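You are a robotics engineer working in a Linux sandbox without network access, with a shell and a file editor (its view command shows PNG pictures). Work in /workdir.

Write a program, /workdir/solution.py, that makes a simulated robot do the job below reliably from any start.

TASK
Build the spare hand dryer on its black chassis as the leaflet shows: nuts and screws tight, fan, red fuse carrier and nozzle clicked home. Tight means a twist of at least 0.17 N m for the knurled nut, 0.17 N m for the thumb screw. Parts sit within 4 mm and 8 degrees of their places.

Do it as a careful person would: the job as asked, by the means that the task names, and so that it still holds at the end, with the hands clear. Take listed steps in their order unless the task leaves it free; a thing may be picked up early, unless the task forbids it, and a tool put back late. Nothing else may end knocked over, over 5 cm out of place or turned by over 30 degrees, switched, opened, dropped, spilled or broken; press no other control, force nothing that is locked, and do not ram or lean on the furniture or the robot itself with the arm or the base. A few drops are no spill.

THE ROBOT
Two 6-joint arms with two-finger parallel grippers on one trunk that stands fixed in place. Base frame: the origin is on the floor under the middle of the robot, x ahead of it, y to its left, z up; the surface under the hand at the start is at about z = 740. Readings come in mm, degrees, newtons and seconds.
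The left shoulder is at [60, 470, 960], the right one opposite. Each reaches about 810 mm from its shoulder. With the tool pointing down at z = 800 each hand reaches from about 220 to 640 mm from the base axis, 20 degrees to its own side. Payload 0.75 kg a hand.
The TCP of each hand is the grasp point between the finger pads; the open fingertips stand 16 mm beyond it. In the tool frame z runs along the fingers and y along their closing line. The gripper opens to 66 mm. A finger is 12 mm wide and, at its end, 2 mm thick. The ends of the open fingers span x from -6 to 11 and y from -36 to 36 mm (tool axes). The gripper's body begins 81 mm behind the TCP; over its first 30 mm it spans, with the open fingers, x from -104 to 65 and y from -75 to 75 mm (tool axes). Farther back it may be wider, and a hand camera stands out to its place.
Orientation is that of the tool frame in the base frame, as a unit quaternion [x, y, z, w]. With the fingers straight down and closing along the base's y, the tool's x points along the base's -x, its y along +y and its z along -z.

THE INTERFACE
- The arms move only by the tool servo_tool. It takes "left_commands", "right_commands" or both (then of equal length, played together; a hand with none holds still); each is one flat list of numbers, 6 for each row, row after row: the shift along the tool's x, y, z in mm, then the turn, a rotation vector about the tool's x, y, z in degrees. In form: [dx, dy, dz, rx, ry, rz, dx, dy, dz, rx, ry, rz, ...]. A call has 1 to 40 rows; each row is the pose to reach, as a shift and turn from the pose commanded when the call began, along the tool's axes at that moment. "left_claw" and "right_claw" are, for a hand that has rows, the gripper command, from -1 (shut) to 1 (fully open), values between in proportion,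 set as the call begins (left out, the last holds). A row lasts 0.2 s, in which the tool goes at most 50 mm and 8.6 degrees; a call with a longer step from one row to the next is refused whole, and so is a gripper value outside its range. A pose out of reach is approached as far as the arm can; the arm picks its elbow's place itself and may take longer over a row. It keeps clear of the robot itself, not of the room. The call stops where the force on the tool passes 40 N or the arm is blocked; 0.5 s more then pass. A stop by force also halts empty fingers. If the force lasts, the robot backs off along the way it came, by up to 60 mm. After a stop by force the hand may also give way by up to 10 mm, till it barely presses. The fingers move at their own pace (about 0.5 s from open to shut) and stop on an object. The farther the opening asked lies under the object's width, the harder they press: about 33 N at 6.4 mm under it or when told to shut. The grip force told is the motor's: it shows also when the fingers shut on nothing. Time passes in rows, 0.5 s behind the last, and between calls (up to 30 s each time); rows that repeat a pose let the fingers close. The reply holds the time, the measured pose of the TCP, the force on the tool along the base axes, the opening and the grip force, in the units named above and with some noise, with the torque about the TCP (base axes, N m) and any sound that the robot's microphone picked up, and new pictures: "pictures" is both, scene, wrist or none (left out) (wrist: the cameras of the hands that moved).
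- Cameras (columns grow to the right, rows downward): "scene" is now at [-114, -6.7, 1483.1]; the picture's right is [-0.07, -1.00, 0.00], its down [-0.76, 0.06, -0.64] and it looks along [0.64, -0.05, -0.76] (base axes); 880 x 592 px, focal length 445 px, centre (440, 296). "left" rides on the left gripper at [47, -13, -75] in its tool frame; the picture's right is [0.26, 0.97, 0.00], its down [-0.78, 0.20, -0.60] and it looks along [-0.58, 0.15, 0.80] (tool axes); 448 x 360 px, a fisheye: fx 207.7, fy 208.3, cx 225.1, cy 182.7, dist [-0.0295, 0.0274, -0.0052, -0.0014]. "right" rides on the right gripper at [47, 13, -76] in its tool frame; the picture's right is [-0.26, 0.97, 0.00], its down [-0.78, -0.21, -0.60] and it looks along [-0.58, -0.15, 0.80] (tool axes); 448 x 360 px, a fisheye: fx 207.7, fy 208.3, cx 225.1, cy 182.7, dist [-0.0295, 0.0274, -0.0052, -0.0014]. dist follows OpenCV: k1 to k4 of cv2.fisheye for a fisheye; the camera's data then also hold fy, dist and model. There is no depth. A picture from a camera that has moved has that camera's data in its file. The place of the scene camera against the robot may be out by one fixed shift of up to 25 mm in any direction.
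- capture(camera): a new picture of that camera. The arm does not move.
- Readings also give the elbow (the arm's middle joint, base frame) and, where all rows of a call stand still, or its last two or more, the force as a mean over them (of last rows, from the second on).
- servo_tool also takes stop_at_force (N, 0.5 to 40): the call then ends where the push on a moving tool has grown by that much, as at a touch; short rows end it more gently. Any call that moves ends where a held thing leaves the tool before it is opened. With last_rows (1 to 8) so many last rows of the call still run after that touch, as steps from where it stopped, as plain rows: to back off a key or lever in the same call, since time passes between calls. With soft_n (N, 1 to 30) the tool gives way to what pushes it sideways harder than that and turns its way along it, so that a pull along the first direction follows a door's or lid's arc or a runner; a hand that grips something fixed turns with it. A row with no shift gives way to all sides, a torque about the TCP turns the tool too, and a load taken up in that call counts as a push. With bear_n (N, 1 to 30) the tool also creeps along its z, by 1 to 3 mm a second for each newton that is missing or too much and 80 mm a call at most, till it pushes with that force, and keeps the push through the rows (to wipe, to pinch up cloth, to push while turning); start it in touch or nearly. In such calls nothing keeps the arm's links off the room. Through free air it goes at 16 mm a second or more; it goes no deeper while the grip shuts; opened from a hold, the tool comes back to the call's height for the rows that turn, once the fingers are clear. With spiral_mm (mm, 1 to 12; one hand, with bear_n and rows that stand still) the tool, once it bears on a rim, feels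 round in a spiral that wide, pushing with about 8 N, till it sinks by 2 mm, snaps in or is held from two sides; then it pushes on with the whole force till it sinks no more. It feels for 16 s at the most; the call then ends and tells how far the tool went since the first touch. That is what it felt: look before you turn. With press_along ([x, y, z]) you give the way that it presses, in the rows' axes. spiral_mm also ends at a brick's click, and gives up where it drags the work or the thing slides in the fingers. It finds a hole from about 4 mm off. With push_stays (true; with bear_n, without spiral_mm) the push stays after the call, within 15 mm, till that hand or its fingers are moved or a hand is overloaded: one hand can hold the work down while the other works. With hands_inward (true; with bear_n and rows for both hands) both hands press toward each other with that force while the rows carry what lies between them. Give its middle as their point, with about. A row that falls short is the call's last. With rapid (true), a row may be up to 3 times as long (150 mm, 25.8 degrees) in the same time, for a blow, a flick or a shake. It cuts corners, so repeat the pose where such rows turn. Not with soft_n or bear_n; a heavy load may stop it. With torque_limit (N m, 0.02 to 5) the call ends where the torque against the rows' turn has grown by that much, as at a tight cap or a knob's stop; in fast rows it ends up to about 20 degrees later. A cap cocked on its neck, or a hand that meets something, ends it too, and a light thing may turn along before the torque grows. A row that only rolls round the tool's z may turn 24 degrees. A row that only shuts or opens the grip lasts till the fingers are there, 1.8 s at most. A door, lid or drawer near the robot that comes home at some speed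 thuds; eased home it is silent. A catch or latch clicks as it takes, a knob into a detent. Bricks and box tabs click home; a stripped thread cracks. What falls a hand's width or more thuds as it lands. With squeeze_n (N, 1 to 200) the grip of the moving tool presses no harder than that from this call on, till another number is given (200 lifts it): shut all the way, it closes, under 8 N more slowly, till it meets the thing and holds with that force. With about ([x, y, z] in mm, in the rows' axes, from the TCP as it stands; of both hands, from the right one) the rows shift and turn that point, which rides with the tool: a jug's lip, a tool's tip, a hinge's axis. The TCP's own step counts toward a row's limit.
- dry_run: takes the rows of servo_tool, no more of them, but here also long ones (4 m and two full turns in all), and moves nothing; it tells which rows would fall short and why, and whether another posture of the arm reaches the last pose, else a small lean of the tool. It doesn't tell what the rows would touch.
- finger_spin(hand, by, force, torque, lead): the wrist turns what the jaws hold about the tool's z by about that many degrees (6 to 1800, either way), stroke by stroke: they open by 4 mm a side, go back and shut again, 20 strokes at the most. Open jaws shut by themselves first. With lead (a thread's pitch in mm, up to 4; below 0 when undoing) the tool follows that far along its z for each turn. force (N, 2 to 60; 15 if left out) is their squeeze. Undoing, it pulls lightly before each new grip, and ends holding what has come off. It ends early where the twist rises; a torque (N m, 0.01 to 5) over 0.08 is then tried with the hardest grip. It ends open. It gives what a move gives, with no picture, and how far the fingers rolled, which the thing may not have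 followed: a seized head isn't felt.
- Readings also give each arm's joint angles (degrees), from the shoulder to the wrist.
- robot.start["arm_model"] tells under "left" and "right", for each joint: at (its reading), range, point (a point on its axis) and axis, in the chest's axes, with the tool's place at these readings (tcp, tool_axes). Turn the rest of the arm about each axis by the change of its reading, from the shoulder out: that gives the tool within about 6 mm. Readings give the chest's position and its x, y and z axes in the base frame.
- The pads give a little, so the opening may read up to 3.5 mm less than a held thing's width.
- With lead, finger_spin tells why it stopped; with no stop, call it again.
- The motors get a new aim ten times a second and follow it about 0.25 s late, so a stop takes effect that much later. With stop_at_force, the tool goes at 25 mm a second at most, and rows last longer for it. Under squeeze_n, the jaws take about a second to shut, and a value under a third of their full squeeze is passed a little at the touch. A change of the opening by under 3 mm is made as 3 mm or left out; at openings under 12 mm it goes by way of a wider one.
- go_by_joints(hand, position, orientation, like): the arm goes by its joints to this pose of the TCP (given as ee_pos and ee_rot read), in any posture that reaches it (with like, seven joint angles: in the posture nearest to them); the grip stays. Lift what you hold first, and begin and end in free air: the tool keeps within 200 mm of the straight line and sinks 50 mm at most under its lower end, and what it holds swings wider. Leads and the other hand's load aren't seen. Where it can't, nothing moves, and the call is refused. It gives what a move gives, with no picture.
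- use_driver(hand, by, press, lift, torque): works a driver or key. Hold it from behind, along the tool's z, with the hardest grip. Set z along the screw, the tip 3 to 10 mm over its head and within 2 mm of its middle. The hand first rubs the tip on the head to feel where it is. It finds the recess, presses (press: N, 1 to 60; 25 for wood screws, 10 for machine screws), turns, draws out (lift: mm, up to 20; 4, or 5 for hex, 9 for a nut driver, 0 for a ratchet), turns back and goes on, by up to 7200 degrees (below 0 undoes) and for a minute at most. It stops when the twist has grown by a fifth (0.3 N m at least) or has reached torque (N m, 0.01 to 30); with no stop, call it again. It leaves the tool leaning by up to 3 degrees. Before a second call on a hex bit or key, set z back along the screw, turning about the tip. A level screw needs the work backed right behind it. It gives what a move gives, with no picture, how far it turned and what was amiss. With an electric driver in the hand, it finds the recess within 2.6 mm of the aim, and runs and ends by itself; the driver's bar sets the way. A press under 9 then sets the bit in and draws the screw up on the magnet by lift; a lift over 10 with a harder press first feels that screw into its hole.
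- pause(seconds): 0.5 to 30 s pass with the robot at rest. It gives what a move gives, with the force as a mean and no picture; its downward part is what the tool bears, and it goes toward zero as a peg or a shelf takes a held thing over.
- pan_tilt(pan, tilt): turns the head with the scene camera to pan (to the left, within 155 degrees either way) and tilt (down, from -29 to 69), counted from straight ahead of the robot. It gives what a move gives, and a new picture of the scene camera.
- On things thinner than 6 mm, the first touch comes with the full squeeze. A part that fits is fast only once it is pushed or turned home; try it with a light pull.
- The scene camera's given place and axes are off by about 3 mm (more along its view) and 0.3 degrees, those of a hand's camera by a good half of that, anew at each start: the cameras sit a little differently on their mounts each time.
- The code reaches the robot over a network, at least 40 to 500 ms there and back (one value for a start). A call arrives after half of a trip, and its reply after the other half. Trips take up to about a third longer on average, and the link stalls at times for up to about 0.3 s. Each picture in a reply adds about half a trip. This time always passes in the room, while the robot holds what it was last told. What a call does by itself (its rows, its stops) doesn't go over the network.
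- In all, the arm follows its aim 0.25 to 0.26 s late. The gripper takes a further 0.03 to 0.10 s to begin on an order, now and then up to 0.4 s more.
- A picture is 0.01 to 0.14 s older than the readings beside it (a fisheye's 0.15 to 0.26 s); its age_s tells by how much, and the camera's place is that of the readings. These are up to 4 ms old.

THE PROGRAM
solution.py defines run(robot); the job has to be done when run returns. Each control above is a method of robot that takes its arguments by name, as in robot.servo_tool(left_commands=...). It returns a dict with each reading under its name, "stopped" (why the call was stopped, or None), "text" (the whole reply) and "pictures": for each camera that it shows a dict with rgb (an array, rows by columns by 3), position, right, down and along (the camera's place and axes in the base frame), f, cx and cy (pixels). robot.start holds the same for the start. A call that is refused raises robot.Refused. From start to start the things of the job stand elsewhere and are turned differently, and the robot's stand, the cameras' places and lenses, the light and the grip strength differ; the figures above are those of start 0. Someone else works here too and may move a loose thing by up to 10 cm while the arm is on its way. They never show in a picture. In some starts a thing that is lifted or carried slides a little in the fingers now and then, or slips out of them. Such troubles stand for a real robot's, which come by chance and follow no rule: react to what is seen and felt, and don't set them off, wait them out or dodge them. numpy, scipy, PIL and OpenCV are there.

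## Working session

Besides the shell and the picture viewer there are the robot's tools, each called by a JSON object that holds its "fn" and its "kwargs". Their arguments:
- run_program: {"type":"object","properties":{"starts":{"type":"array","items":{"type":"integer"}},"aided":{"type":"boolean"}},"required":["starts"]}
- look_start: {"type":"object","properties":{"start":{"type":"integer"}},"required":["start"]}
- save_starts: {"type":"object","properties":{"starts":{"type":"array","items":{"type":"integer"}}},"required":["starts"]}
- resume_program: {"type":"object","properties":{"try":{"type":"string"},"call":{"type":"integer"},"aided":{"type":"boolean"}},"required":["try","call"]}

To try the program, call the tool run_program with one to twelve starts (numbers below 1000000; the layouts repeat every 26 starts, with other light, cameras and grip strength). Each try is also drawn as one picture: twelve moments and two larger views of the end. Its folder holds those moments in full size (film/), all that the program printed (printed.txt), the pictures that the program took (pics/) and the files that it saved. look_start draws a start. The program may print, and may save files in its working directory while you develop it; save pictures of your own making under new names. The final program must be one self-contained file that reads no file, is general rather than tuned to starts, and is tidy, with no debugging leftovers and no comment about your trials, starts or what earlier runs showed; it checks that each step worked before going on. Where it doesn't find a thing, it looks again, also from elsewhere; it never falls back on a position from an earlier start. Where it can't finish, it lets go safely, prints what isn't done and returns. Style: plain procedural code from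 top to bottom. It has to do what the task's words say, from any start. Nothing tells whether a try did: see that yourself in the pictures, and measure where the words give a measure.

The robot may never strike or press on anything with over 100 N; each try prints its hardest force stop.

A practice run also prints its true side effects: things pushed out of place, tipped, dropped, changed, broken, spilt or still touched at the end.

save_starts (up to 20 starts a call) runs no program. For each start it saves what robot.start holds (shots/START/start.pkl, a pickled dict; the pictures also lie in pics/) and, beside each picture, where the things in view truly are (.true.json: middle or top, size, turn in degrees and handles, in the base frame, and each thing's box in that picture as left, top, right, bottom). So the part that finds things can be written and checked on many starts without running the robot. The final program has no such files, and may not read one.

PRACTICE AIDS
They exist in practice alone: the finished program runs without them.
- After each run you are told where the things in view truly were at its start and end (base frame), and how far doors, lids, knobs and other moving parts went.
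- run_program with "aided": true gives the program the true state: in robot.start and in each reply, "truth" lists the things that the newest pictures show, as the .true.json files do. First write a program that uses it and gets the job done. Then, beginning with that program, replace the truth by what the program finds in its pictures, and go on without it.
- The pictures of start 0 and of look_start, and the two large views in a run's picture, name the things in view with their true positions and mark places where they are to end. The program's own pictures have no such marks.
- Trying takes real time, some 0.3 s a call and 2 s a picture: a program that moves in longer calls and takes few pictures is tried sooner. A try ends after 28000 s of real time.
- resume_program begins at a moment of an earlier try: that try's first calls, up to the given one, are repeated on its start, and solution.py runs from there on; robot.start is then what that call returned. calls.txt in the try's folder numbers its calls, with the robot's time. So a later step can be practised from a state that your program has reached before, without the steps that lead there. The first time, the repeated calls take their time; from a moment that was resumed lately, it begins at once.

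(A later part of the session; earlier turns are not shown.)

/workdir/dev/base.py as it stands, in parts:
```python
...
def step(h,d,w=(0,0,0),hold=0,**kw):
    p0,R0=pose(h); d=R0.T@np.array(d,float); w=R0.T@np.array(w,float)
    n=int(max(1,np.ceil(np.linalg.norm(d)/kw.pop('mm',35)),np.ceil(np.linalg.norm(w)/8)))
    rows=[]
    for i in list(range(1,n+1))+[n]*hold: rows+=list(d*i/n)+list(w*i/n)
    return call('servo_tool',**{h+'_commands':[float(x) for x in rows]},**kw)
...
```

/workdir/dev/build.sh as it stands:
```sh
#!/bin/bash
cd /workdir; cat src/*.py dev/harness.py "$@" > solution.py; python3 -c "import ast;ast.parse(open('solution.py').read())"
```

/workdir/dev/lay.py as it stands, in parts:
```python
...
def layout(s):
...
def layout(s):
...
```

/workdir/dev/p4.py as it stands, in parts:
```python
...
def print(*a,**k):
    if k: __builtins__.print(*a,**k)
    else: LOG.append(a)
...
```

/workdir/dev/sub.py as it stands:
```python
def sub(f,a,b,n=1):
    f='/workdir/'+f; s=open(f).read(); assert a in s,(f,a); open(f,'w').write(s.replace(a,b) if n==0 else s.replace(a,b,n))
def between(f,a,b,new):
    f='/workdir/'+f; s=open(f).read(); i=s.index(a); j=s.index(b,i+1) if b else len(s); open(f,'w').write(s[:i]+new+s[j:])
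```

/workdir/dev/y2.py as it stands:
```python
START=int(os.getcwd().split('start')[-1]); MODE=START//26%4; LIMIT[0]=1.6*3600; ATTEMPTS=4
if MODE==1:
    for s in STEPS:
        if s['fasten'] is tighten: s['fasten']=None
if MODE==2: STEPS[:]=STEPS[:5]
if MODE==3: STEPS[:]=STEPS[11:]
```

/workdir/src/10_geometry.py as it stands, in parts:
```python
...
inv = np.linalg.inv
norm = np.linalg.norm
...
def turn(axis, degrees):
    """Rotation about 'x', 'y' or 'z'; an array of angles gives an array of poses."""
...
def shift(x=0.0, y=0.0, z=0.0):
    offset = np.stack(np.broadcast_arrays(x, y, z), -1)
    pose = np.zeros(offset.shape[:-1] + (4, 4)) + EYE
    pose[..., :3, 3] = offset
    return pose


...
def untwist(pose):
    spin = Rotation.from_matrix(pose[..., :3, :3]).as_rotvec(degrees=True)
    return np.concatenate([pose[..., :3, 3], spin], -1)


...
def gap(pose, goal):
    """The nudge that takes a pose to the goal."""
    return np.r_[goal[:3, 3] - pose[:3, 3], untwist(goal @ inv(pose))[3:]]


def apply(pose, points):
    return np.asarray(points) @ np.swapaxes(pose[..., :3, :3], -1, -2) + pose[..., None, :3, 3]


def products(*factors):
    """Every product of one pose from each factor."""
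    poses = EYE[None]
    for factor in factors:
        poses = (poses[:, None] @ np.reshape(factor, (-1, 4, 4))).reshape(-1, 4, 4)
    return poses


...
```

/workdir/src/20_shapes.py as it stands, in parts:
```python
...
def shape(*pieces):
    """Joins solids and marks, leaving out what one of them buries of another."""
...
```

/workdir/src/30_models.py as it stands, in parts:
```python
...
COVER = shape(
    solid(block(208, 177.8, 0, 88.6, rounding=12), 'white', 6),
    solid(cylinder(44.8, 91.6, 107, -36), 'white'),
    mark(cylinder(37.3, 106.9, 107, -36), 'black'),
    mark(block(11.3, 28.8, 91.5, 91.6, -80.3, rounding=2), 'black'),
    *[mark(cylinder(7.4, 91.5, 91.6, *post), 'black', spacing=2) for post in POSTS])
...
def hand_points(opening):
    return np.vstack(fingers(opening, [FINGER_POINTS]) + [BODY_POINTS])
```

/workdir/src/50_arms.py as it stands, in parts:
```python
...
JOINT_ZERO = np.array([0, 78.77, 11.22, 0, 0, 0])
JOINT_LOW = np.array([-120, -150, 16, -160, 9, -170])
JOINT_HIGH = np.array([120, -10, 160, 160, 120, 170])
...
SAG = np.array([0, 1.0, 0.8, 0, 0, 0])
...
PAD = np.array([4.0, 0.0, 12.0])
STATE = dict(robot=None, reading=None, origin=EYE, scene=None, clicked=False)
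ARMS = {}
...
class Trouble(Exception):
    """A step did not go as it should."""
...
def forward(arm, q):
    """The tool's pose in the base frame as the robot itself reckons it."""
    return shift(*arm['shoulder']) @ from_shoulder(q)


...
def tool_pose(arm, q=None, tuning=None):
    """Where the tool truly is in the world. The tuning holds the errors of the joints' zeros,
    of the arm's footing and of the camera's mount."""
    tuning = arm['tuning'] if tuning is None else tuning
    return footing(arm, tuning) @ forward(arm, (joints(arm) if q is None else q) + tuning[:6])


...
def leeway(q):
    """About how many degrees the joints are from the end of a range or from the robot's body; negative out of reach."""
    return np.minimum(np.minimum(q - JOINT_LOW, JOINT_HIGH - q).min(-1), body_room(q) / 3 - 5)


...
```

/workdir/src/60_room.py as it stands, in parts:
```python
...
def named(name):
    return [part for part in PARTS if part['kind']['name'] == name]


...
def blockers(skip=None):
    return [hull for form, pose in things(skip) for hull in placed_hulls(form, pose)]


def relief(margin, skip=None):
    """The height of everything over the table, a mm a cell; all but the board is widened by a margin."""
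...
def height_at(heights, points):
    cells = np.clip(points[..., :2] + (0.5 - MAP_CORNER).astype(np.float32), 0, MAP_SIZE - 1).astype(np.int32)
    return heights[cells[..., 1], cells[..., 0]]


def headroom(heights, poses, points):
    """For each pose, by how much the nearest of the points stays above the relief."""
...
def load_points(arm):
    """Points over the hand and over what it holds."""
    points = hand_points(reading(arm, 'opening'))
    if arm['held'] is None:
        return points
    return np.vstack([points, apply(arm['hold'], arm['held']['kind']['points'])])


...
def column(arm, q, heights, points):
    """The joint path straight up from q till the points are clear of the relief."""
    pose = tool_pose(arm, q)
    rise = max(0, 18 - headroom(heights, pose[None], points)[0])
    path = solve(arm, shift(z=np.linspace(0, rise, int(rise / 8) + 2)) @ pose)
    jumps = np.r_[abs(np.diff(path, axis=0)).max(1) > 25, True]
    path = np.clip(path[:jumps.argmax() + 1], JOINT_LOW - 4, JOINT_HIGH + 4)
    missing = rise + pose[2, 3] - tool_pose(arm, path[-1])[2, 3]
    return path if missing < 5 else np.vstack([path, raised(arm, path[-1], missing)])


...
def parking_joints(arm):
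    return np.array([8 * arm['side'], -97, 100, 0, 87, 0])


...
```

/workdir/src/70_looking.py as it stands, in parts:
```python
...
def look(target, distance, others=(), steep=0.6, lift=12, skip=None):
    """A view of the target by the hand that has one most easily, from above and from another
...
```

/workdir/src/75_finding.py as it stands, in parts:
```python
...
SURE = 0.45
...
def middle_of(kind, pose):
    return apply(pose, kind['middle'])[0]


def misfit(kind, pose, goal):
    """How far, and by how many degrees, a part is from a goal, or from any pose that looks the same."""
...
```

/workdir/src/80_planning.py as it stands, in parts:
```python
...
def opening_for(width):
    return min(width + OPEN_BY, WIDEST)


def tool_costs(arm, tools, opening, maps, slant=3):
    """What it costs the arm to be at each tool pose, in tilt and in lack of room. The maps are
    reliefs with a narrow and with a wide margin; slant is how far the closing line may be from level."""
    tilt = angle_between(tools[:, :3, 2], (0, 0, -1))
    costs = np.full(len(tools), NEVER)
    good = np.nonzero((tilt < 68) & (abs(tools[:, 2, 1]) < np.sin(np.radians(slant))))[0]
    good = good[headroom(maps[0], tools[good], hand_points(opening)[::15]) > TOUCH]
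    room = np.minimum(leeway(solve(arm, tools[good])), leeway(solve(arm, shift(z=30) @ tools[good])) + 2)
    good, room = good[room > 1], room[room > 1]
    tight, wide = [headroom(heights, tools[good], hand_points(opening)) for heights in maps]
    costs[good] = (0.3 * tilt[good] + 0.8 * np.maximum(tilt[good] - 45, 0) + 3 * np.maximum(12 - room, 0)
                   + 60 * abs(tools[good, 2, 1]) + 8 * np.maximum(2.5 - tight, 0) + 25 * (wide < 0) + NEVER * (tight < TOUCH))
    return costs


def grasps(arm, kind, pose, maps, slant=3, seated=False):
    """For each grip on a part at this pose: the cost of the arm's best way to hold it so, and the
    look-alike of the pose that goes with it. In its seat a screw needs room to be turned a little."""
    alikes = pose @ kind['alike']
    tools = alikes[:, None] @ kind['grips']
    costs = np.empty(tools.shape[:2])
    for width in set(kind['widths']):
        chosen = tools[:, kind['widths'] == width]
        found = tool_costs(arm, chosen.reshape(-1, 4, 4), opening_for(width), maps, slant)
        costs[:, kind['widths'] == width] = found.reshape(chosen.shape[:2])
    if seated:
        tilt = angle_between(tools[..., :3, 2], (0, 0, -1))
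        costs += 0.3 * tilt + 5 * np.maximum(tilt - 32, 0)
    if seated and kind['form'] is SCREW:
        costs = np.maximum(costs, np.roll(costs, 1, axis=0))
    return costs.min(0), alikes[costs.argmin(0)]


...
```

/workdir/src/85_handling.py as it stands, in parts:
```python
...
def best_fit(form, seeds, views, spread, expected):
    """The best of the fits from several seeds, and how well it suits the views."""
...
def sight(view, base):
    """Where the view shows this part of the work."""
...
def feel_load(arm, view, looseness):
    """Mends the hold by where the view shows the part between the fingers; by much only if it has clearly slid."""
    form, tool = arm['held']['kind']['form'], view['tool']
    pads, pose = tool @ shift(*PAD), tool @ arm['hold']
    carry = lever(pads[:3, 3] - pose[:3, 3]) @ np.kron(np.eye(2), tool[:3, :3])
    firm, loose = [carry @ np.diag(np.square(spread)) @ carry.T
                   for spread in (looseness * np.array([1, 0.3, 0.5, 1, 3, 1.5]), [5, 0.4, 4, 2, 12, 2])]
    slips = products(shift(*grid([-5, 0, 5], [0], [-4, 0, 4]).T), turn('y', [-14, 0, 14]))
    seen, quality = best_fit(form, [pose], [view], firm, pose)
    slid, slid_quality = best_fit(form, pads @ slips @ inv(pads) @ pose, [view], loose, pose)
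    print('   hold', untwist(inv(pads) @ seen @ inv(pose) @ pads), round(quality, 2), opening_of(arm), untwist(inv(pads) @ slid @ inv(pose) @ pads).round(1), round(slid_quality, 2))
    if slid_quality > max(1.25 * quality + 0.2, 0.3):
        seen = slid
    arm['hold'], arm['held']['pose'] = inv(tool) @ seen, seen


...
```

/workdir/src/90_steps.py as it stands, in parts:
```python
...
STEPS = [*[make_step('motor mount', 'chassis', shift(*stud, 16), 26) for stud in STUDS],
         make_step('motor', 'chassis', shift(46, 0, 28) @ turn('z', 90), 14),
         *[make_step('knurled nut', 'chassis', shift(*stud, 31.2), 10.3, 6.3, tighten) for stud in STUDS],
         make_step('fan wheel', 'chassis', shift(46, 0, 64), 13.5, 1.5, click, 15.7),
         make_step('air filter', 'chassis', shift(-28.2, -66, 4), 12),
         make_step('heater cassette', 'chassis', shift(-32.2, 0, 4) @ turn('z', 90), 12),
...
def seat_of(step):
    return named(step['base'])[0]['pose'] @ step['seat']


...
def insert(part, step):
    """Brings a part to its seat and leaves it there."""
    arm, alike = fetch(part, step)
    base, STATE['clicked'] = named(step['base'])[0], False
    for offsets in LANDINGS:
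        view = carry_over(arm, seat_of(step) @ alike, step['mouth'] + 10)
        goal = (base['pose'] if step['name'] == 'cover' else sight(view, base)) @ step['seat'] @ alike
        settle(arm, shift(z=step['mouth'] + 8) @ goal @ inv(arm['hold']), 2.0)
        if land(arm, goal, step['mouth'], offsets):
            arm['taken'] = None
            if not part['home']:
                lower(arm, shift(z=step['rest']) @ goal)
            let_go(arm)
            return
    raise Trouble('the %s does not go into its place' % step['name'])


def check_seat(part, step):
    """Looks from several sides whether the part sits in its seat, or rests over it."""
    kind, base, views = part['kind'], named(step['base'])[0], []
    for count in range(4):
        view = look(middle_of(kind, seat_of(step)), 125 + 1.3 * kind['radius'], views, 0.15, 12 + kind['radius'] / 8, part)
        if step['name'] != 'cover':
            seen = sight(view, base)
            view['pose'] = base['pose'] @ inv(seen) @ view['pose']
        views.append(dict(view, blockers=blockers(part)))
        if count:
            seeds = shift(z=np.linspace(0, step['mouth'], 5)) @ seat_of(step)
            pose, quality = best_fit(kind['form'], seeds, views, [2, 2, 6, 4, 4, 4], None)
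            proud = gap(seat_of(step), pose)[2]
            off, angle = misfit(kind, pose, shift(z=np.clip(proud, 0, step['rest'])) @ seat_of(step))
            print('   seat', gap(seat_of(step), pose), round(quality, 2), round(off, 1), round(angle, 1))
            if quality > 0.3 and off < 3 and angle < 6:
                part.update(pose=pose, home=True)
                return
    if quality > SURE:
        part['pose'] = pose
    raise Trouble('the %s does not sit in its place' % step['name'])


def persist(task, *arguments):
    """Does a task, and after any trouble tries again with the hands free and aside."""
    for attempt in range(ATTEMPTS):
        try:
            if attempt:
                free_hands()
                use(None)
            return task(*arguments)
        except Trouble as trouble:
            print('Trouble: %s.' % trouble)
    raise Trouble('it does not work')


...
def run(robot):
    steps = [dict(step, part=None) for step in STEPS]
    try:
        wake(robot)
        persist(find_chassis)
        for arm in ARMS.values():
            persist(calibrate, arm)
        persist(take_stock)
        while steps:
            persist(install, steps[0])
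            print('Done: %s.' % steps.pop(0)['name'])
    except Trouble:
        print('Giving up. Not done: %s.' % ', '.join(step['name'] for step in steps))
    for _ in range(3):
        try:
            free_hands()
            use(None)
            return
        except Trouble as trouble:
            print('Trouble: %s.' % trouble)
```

```bash
cd /workdir; cat > /tmp/e.py <<'E'
exec(open('/workdir/dev/sub.py').read())
between('src/90_steps.py','def check_seat','def persist','''def check_seat(part, step):
    """Looks from several sides how the part lies, and whether that is in its seat or resting over it."""
    kind, base, pose, views = part['kind'], named(step['base'])[0], part['pose'], []
    for count in range(4):
        view = look(middle_of(kind, seat_of(step)), 125 + 1.3 * kind['radius'], views, 0.15, 12 + kind['radius'] / 8, part)
        if step['name'] != 'cover':
            seen = sight(view, base)
            view['pose'] = base['pose'] @ inv(seen) @ view['pose']
        views.append(dict(view, blockers=blockers(part)))
        if count:
            seeds = products(shift(z=np.linspace(0, step['mouth'], 5)), seat_of(step), turn('z', [0, -8, 8]))
            pose, quality = best_fit(kind['form'], [pose, *seeds], views, [2, 2, 6, 4, 4, 6], None)
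            proud = gap(seat_of(step), pose)[2]
            off, angle = misfit(kind, pose, shift(z=np.clip(proud, 0, step['rest'])) @ seat_of(step))
            print('   seat', gap(seat_of(step), pose), round(quality, 2), round(off, 1), round(angle, 1))
            part['home'] = quality > 0.3 and off < 3 and angle < 5
            if part['home']:
                break
    if quality < SURE and not part['home']:
        raise Trouble('the %s does not show in its place' % step['name'])
    part['pose'] = pose


''')
sub('src/90_steps.py','''    if not part['home']:
        insert(part, step)
    if not part['home']:
        check_seat(part, step)
''','''    for _ in range(3):
        if not part['home']:
            insert(part, step)
        if not part['home']:
            check_seat(part, step)
    if not part['home']:
        raise Trouble('the %s does not sit in its place' % step['name'])
''')
sub('src/85_handling.py','''[5, 0.4, 4, 2, 12, 2])]''','''[5, 0.4, 4, 2, 12, 5])]''')
sub('src/85_handling.py','''turn('y', [-14, 0, 14]))
''','''turn('y', [-14, 0, 14]))
    slips = np.vstack([slips, turn('z', [-12, -6, 6, 12])])
''')
E
python /tmp/e.py; cat dev/p4.py; cat dev/lay.py | head -40
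```

```text
exec(open('/workdir/dev/lay.py').read())
LOG=[]
def print(*a,**k):
    if k: __builtins__.print(*a,**k)
    else: LOG.append(a)
def pick(arm,part,grip,start): arm['held']=part
def set_down(arm,end): arm['held']['pose']=end; arm['held']=None
def shove(d):
    c=best_shove(d); LOG.append(('  shove',round(c[0]),c[1]['name'])); slide_work(d)
for s in eval(sys.argv[1]):
    o=layout(s); out_=[]; t0=time.time()
    for p in PARTS: p.setdefault('flaws',p['kind']['flaws'].copy())
    for st in STEPS:
        c=[p for p in named(st['name']) if not p['home']]
        if not c: out_.append('-'); continue
        part=min(c,key=lambda p:plan(p,seat_of(st))[0]) if len(c)>1 else c[0]
        LOG.clear(); txt=(st['name'].split()[-1][:4] if st['name'] in('motor mount','knurled nut','thumb screw') else st['name'][:4])+':'
        try: arm,_=fetch(part,st); arm['held']=None
        except Trouble as e: txt=txt.upper()+'FAIL'+str(e)[:25]
        part.update(pose=seat_of(st),home=True); end=''
        if st['fasten'] is tighten:
            try:
                if len(best_stroke(part, st)[2]) < SHORT_STROKE: make_room(part, seat_of(st), lambda: len(best_stroke(part, st)[2]) < SHORT_STROKE)
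                arm,g,sp=best_stroke(part,st); end='(%s%d/%d)'%(arm['name'][0],5*len(sp)-5,angle_between(g[:3,2],(0,0,-1)).round())
            except Exception as e: end='(NONE!%s)'%e
        if st['fasten'] is click:
            try: best_pressing(apply(part['pose'], (0, 0, st['top']))[0])
            except Trouble: end='(NOPRESS!)'
        txt+='>'.join(str(a[1]) if 'plan' in a[0] else str(a) for a in LOG)+end
        out_.append(txt)
    print(s,o[:2],' '.join(out_),'%.0fs'%(time.time()-t0),flush=True)
exec(open('/workdir/dev/lib.py').read())
def layout(s):
    T=[]
    for f in sorted(glob.glob(f'/workdir/shots/{s}/pics/*.true.json'))+sorted(glob.glob(f'/workdir/shots/{s+26}/pics/*.true.json')):
        for t in json.load(open(f))['things']:
            if not any(u['name']==t['name'] and norm(np.subtract(u['centre'],t['centre']))<8 for u in T): T.append(t)
    b=[t for t in T if t['name']=='grey work board'][0]; o=np.array([b['centre'][0]+35,b['centre'][1],749.])
    STATE['origin']=shift(*o)
    PARTS[:]=[dict(kind=KINDS['chassis'],pose=EYE,home=True)]
    for name,k in KINDS.items():
        if name in('chassis','screw holder'): continue
        ts=[t for t in T if t['name'].endswith(name)]
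        if len(ts)<k['count']: print('  missing',name)
        for t in ts[:k['count']]:
            yaw=t['yaw']+{'cover':90,'motor':180,'air filter':90}.get(name,0); tilt=t['tilt']
            R=turn('z',yaw)@turn('y' if k['round'] else 'x',tilt if tilt>3 else 0)
            P=shift(*(np.array(t['centre'])-o))@R@shift(*-k['middle'])
            lo=apply(P,k['form']['corners'])[:,2].min()
            if name=='thumb screw' and abs(lo-4)<1.5: PARTS.append(dict(kind=KINDS['screw holder'],pose=shift(P[0,3],P[1,3]+28),home=False))
            PARTS.append(dict(kind=k,pose=P,home=False,flaws=k['flaws'].copy(),truth=t))
    for n,side in (('left',1),('right',-1)):
        ARMS[n]=dict(name=n,side=side,shoulder=np.array([60,470*side,960.]),tuning=np.zeros(18),held=None)
    return o
approx=layout
REAL={0:'041_start104',2:'041_start106',3:'041_start107',5:'041_start109',7:'041_start111',9:'041_start113',12:'041_start116',14:'041_start118',15:'041_start119',17:'041_start121',18:'041_start122',20:'041_start124',4:'038_start30',19:'038_start45',8:'038_start34',1:'038_start27'}
def layout(s):
    if s not in REAL: return approx(s)
    n=[int(l.split()[0]) for l in open(glob.glob(rundir(REAL[s])+'/[dp][er]*.txt')[0] if 0 else rundir(REAL[s])+('/debug.txt' if os.path.exists(rundir(REAL[s])+'/debug.txt') else '/printed.txt')) if '@ stock' in l][0]
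    c=[x for x in stream(rundir(REAL[s])+'/snaps.stream') if x['n']==n][-1]
    PARTS[:] = [dict(p, kind=KINDS[p['kind']], flaws=KINDS[p['kind']]['flaws'].copy(),truth=dict(tilt=0,yaw=0)) for p in c['parts']]
    ARMS.update(c['arms']); STATE.update(c['state'])
    if s==5: named('thumb screw')[np.argmax([p['pose'][1,3] for p in named('thumb screw')])]['pose']=shift(-103,-363,0)
    return STATE['origin'][:3,3].round()
```

```bash
cd /workdir; cat > dev/mock.py <<'E'
# ideal robot, no pictures: catches plain errors and paths that the model itself calls collisions
exec(open('/workdir/dev/lay.py').read())
VERB=len(sys.argv)>2
_print=print
def print(*a,**k):
    if VERB or 'Trouble' in str(a[0]) or 'room' in str(a[0]) or 'aside' in str(a[0]): _print(*a)
N=[0,0]; LOW=[]
def publish(arm,q,opening=None):
    r=STATE['reading']; n=arm['name']; T=forward(arm,q)
    a=np.zeros(7); a[[0,1,3,4,5,6]]=q*arm['signs']+JOINT_ZERO
    r[n+'_joint angles']=a; r[n+'_ee_pos']=T[:3,3]; r[n+'_wrist_force']=np.array([0,0,-9.]); r.setdefault(n+'_ft_torque',np.zeros(3)); r[n+'_grip_force']=0
    if opening is not None: r[n+'_opening']=opening
WIDTH=[20]; TURNED=[0]
def send(arm,commands,opening=None,**o):
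    N[0]+=1+(len(commands)-1)//40; N[1]+=len(commands); commands=np.array(commands)
    rows=forward(arm,np.vstack([arm['command'],commands])); m=untwist(inv(rows[:-1])@rows[1:])
    if norm(m[:,:3],axis=1).max()>50 or norm(m[:,3:],axis=1).max()>8.6: _print('LONG ROW',sys._getframe(2).f_code.co_name)
    if leeway(commands+arm['sag']).min()<-5: _print('LEEWAY',leeway(commands+arm['sag']).min().round(1),[sys._getframe(k).f_code.co_name for k in (2,3,4)])
    who=[sys._getframe(k).f_code.co_name for k in (1,2,3)]
    if 'travel' in who:
        h=headroom(relief(0,arm['held']),tool_pose(arm,commands+arm['sag']),load_points(arm))
        if h[2:-2].min(initial=9)<-1 and h[2:-2].min()<min(h[0],h[-1])-1: _print('HIT',h.min().round(1),who,sys._getframe(4).f_code.co_name)
    arm['command']=commands[-1]
    if opening==0: opening=WIDTH[0]
    publish(arm,arm['command']+SAG,opening)
    if 'stroke' in who: TURNED[0]+=1; STATE['reading'][arm['name']+'_ft_torque']=np.array([0,0,.6 if TURNED[0]>4 else .2])+np.cross(tool_pose(arm)[:3,:3]@PAD/1000,[0,0,-9.])
    elif 'tighten' in who: STATE['reading'][arm['name']+'_ft_torque']=np.array([0,0,-.2])+np.cross(tool_pose(arm)[:3,:3]@PAD/1000,[0,0,-9.])
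    if 'click' in who: STATE['clicked']=True
def snap(arm): return dict(tool=tool_pose(arm),pose=tool_pose(arm)@arm['mount'])
def seen_again(view,part,pose,reach=6): return pose,1
def sight(view,base): return base['pose']
def feel_load(arm,view,l): pass
def on_thread(arm,part,step): part['pose']=shift(*seat_of(step)[:3,3]) if TURNED[0]>1 else part['pose']
def watch(p): pass
def take_thread(arm): arm['held']['home']=True; return True
def check_seat(part,step):
    views=[]
    for k in range(2): views.append(look(middle_of(part['kind'],seat_of(step)),125+1.3*part['kind']['radius'],views,.15,12+part['kind']['radius']/8,part))
    part.update(pose=shift(z=step['rest'])@seat_of(step),home=True); TURNED[0]=0
_pick,_tighten=pick,tighten
def pick(arm,part,grip,pose): WIDTH[0]=part['kind']['widths'][grip]; _pick(arm,part,grip,pose)
for s in eval(sys.argv[1]):
    layout(s); STATE['reading']={}; t0=time.time(); N[:]=0,0
    for a in ARMS.values():
        a.update(held=None,exact=True,sag=SAG,command=parking_joints(a)-SAG); publish(a,parking_joints(a),66)
    for st in STEPS:
        TURNED[0]=0
        try: persist(install,dict(st,part=None))
        except Trouble: _print('FAILED',st['name'])
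    _print(s,'calls, rows',N,'%.0fs'%(time.time()-t0),flush=True)
E
(timeout 550 python dev/mock.py "[3,19,4,0]" > /tmp/m1.txt 2>&1 &  timeout 550 python dev/mock.py "[20,14,2,12]" > /tmp/m2.txt 2>&1; wait); cat /tmp/m1.txt /tmp/m2.txt | cut -c1-200 | head -70
```

```text
  room -40 []
HIT -182.9 ['glide', 'travel', 'carry_over'] set_down
3 calls, rows [531, 3983] 72s
  room 0 ['cover']
  aside cover 82
  room 0 ['cover']
  aside cover 114
Trouble: the fingers missed the knurled nut.
Trouble: the fingers missed the knurled nut.
Trouble: the fingers missed the knurled nut.
Trouble: the fingers missed the knurled nut.
Trouble: the fingers missed the knurled nut.
Trouble: the fingers missed the knurled nut.
Trouble: the fingers missed the knurled nut.
Trouble: the fingers missed the knurled nut.
FAILED knurled nut
HIT -128.6 ['glide', 'travel', 'carry_over'] insert
19 calls, rows [695, 4936] 99s
4 calls, rows [532, 3865] 50s
HIT -70.6 ['glide', 'travel', 'carry_over'] insert
0 calls, rows [606, 4289] 69s
  room -20 []
20 calls, rows [628, 4564] 100s
  room 0 ['fuse carrier']
  aside fuse carrier 76
14 calls, rows [584, 4199] 69s
  room 0 ['cover']
  aside cover 154
Trouble: the fingers missed the knurled nut.
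Trouble: the fingers missed the knurled nut.
Trouble: the fingers missed the knurled nut.
Trouble: the fingers missed the knurled nut.
Trouble: the fingers missed the knurled nut.
Trouble: the fingers missed the knurled nut.
Trouble: the fingers missed the knurled nut.
Trouble: the fingers missed the knurled nut.
FAILED knurled nut
HIT -90.9 ['glide', 'travel', 'carry_over'] insert
2 calls, rows [598, 4392] 42s
HIT -3.9 ['glide', 'travel', 'carry_over'] insert
HIT -93.1 ['glide', 'travel', 'carry_over'] insert
12 calls, rows [596, 4339] 41s
```

```bash
cd /workdir; cat > /tmp/e.py <<'E'
exec(open('/workdir/dev/sub.py').read())
sub('dev/mock.py',"""_print('HIT',h.min().round(1),who,sys._getframe(4).f_code.co_name)""","""
            k=h.argmin(); P=apply(tool_pose(arm,commands[k]+arm['sag']),load_points(arm)); i=(P[:,2]-height_at(relief(0,arm['held']),P)).argmin()
            _print('HIT',h.min().round(1),who,sys._getframe(4).f_code.co_name,arm['name'],arm['held'] and arm['held']['kind']['name'],P[i].round(),i>=len(hand_points(9)),k,len(h)); _print((commands[::3]).round())""")
E
python /tmp/e.py; (timeout 550 python dev/mock.py "[0,3]" > /tmp/m1.txt 2>&1 &  timeout 550 python dev/mock.py "[12]" > /tmp/m2.txt 2>&1; wait); cat /tmp/m1.txt /tmp/m2.txt | cut -c1-200 | head -90
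```

```text
HIT -70.6 ['glide', 'travel', 'carry_over'] insert right cover [65.  8. 12.] True 6 19
[[ 43. -34.  22.   1. 107. 133.]
 [ 43. -26.  16.   1. 107. 133.]
 [ 43. -21.  11.   1. 107. 133.]
 [ 43. -25.  11.   1. 102. 133.]
 [ 43. -29.  19.   1.  94. 133.]
 [ 43. -30.  27.   1.  87. 133.]
 [ 43. -28.  29.   1.  85. 133.]]
0 calls, rows [606, 4289] 74s
  room -40 []
HIT -182.9 ['glide', 'travel', 'carry_over'] set_down left fuse carrier [200.  98. 157.] False 1 52
[[ -29.  -25.   47.  -36.   35. -146.]
 [ -29.  -29.   46.  -32.   39. -151.]
 [ -29.  -32.   44.  -29.   43. -155.]
 [ -29.  -35.   40.  -26.   49. -160.]
 [ -29.  -36.   34.  -23.   55. -164.]
 [ -29.  -33.   24.  -21.   63. -168.]
 [ -29.  -28.   12.  -19.   73. -173.]
 [ -29.  -35.   19.  -19.   74. -173.]
 [ -29.  -38.   22.  -19.   74. -173.]
 [ -33.  -41.   33.   -8.   68. -163.]
 [ -37.  -43.   44.    4.   61. -152.]
 [ -41.  -45.   54.   15.   55. -141.]
 [ -44.  -47.   64.   25.   49. -132.]
 [ -47.  -49.   73.   34.   43. -122.]
 [ -50.  -51.   82.   44.   37. -114.]
 [ -53.  -53.   90.   53.   32. -105.]
 [ -56.  -55.   99.   62.   27.  -97.]
 [ -57.  -55.  102.   65.   25.  -94.]]
3 calls, rows [531, 3983] 74s
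HIT -3.9 ['glide', 'travel', 'carry_over'] insert left motor [203. 229. 336.] True 12 38
[[-15. -37.  63.  32.  38. -52.]
 [-15. -40.  51.  27.  51. -44.]
 [-15. -43.  40.  23.  65. -37.]
 [-15. -46.  28.  19.  78. -29.]
 [-21. -44.  27.  15.  70. -21.]
 [-27. -43.  25.  11.  63. -13.]
 [-33. -43.  24.   8.  56.  -5.]
 [-39. -43.  23.   4.  48.   3.]
 [-42. -40.  24.   2.  45.   7.]
 [-42. -36.  28.   2.  45.   7.]
 [-42. -31.  32.   2.  45.   7.]
 [-42. -26.  36.   2.  45.   7.]
 [-42. -23.  38.   2.  45.   7.]]
HIT -93.1 ['glide', 'travel', 'carry_over'] insert right cover [ 70.  11. -10.] True 9 21
[[ 44. -33.  22.  18.  87. 134.]
 [ 44. -26.  17.  18.  87. 134.]
 [ 44. -20.  12.  18.  87. 134.]
 [ 44. -17.  11.  18.  84. 133.]
 [ 44. -21.  11.  18.  81. 132.]
 [ 44. -24.  17.  19.  74. 130.]
 [ 44. -24.  23.  19.  69. 127.]]
12 calls, rows [596, 4339] 43s
```

```bash
cd /workdir; cat > /tmp/e.py <<'E'
exec(open('/workdir/dev/sub.py').read())
sub('src/60_room.py','''    jumps = np.r_[abs(np.diff(path, axis=0)).max(1) > 25, True]
    path = np.clip(path[:jumps.argmax() + 1], JOINT_LOW - 4, JOINT_HIGH + 4)
''','''    ends = (abs(np.diff(path, axis=0)).max(1) > 25) | (leeway(path[1:]) < min(leeway(q) - 0.5, -3))
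    path = path[:np.r_[ends, True].argmax() + 1]
''')
sub('src/80_planning.py','def tool_costs(arm, tools, opening, maps, slant=3):','def tool_costs(arm, tools, opening, maps, slant=3, rise=30):')
sub('src/80_planning.py','''slant is how far the closing line may be from level."""''','''slant is how far the closing line may be from level,
    and rise how far the tool must be able to go straight up."""''')
sub('src/80_planning.py','shift(z=30) @ tools[good]','shift(z=rise) @ tools[good]')
sub('src/80_planning.py','''    costs = np.empty(tools.shape[:2])
''','''    costs, rise = np.empty(tools.shape[:2]), 100 if seated and kind['form'] is COVER else 30
''')
sub('src/80_planning.py','opening_for(width), maps, slant)','opening_for(width), maps, slant, rise)')
sub('dev/mock.py',"def on_thread(arm,part,step):","def on_thread(arm,part,step):\n    WIDTH[0]=23\n   ")
sub('dev/mock.py',"; _print((commands[::3]).round())","")
E
python /tmp/e.py; (timeout 570 python dev/mock.py "[0,3,19,2,4,5,7,1]" > /tmp/m1.txt 2>&1 &  timeout 570 python dev/mock.py "[12,20,14,8,9,15,17,18]" > /tmp/m2.txt 2>&1; wait); cat /tmp/m1.txt /tmp/m2.txt | cut -c1-200 | head -90
```

```text
0 calls, rows [605, 4287] 72s
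  room -40 []
HIT -182.3 ['glide', 'travel', 'carry_over'] set_down left fuse carrier [200.  98. 158.] False 1 48
3 calls, rows [534, 3942] 73s
  room 0 ['cover']
  aside cover 82
  room 0 ['cover']
  aside cover 114
19 calls, rows [692, 4682] 86s
  room 0 ['cover']
  aside cover 154
2 calls, rows [571, 4030] 41s
4 calls, rows [532, 3861] 55s
5 calls, rows [554, 3979] 66s
Trouble: the thumb screw does not go down its thread.
Trouble: the thumb screw does not go down its thread.
7 calls, rows [618, 4352] 62s
1 calls, rows [595, 4311] 80s
HIT -3.9 ['glide', 'travel', 'carry_over'] insert left motor [203. 229. 336.] True 12 38
12 calls, rows [596, 4336] 41s
  room -20 []
20 calls, rows [628, 4564] 98s
  room 0 ['fuse carrier']
  aside fuse carrier 76
14 calls, rows [584, 4199] 64s
8 calls, rows [636, 4323] 95s
9 calls, rows [657, 4501] 107s
15 calls, rows [590, 4276] 96s
```

```bash
cd /workdir; dev/build.sh dev/y2.py
```

```text
(no output)
```

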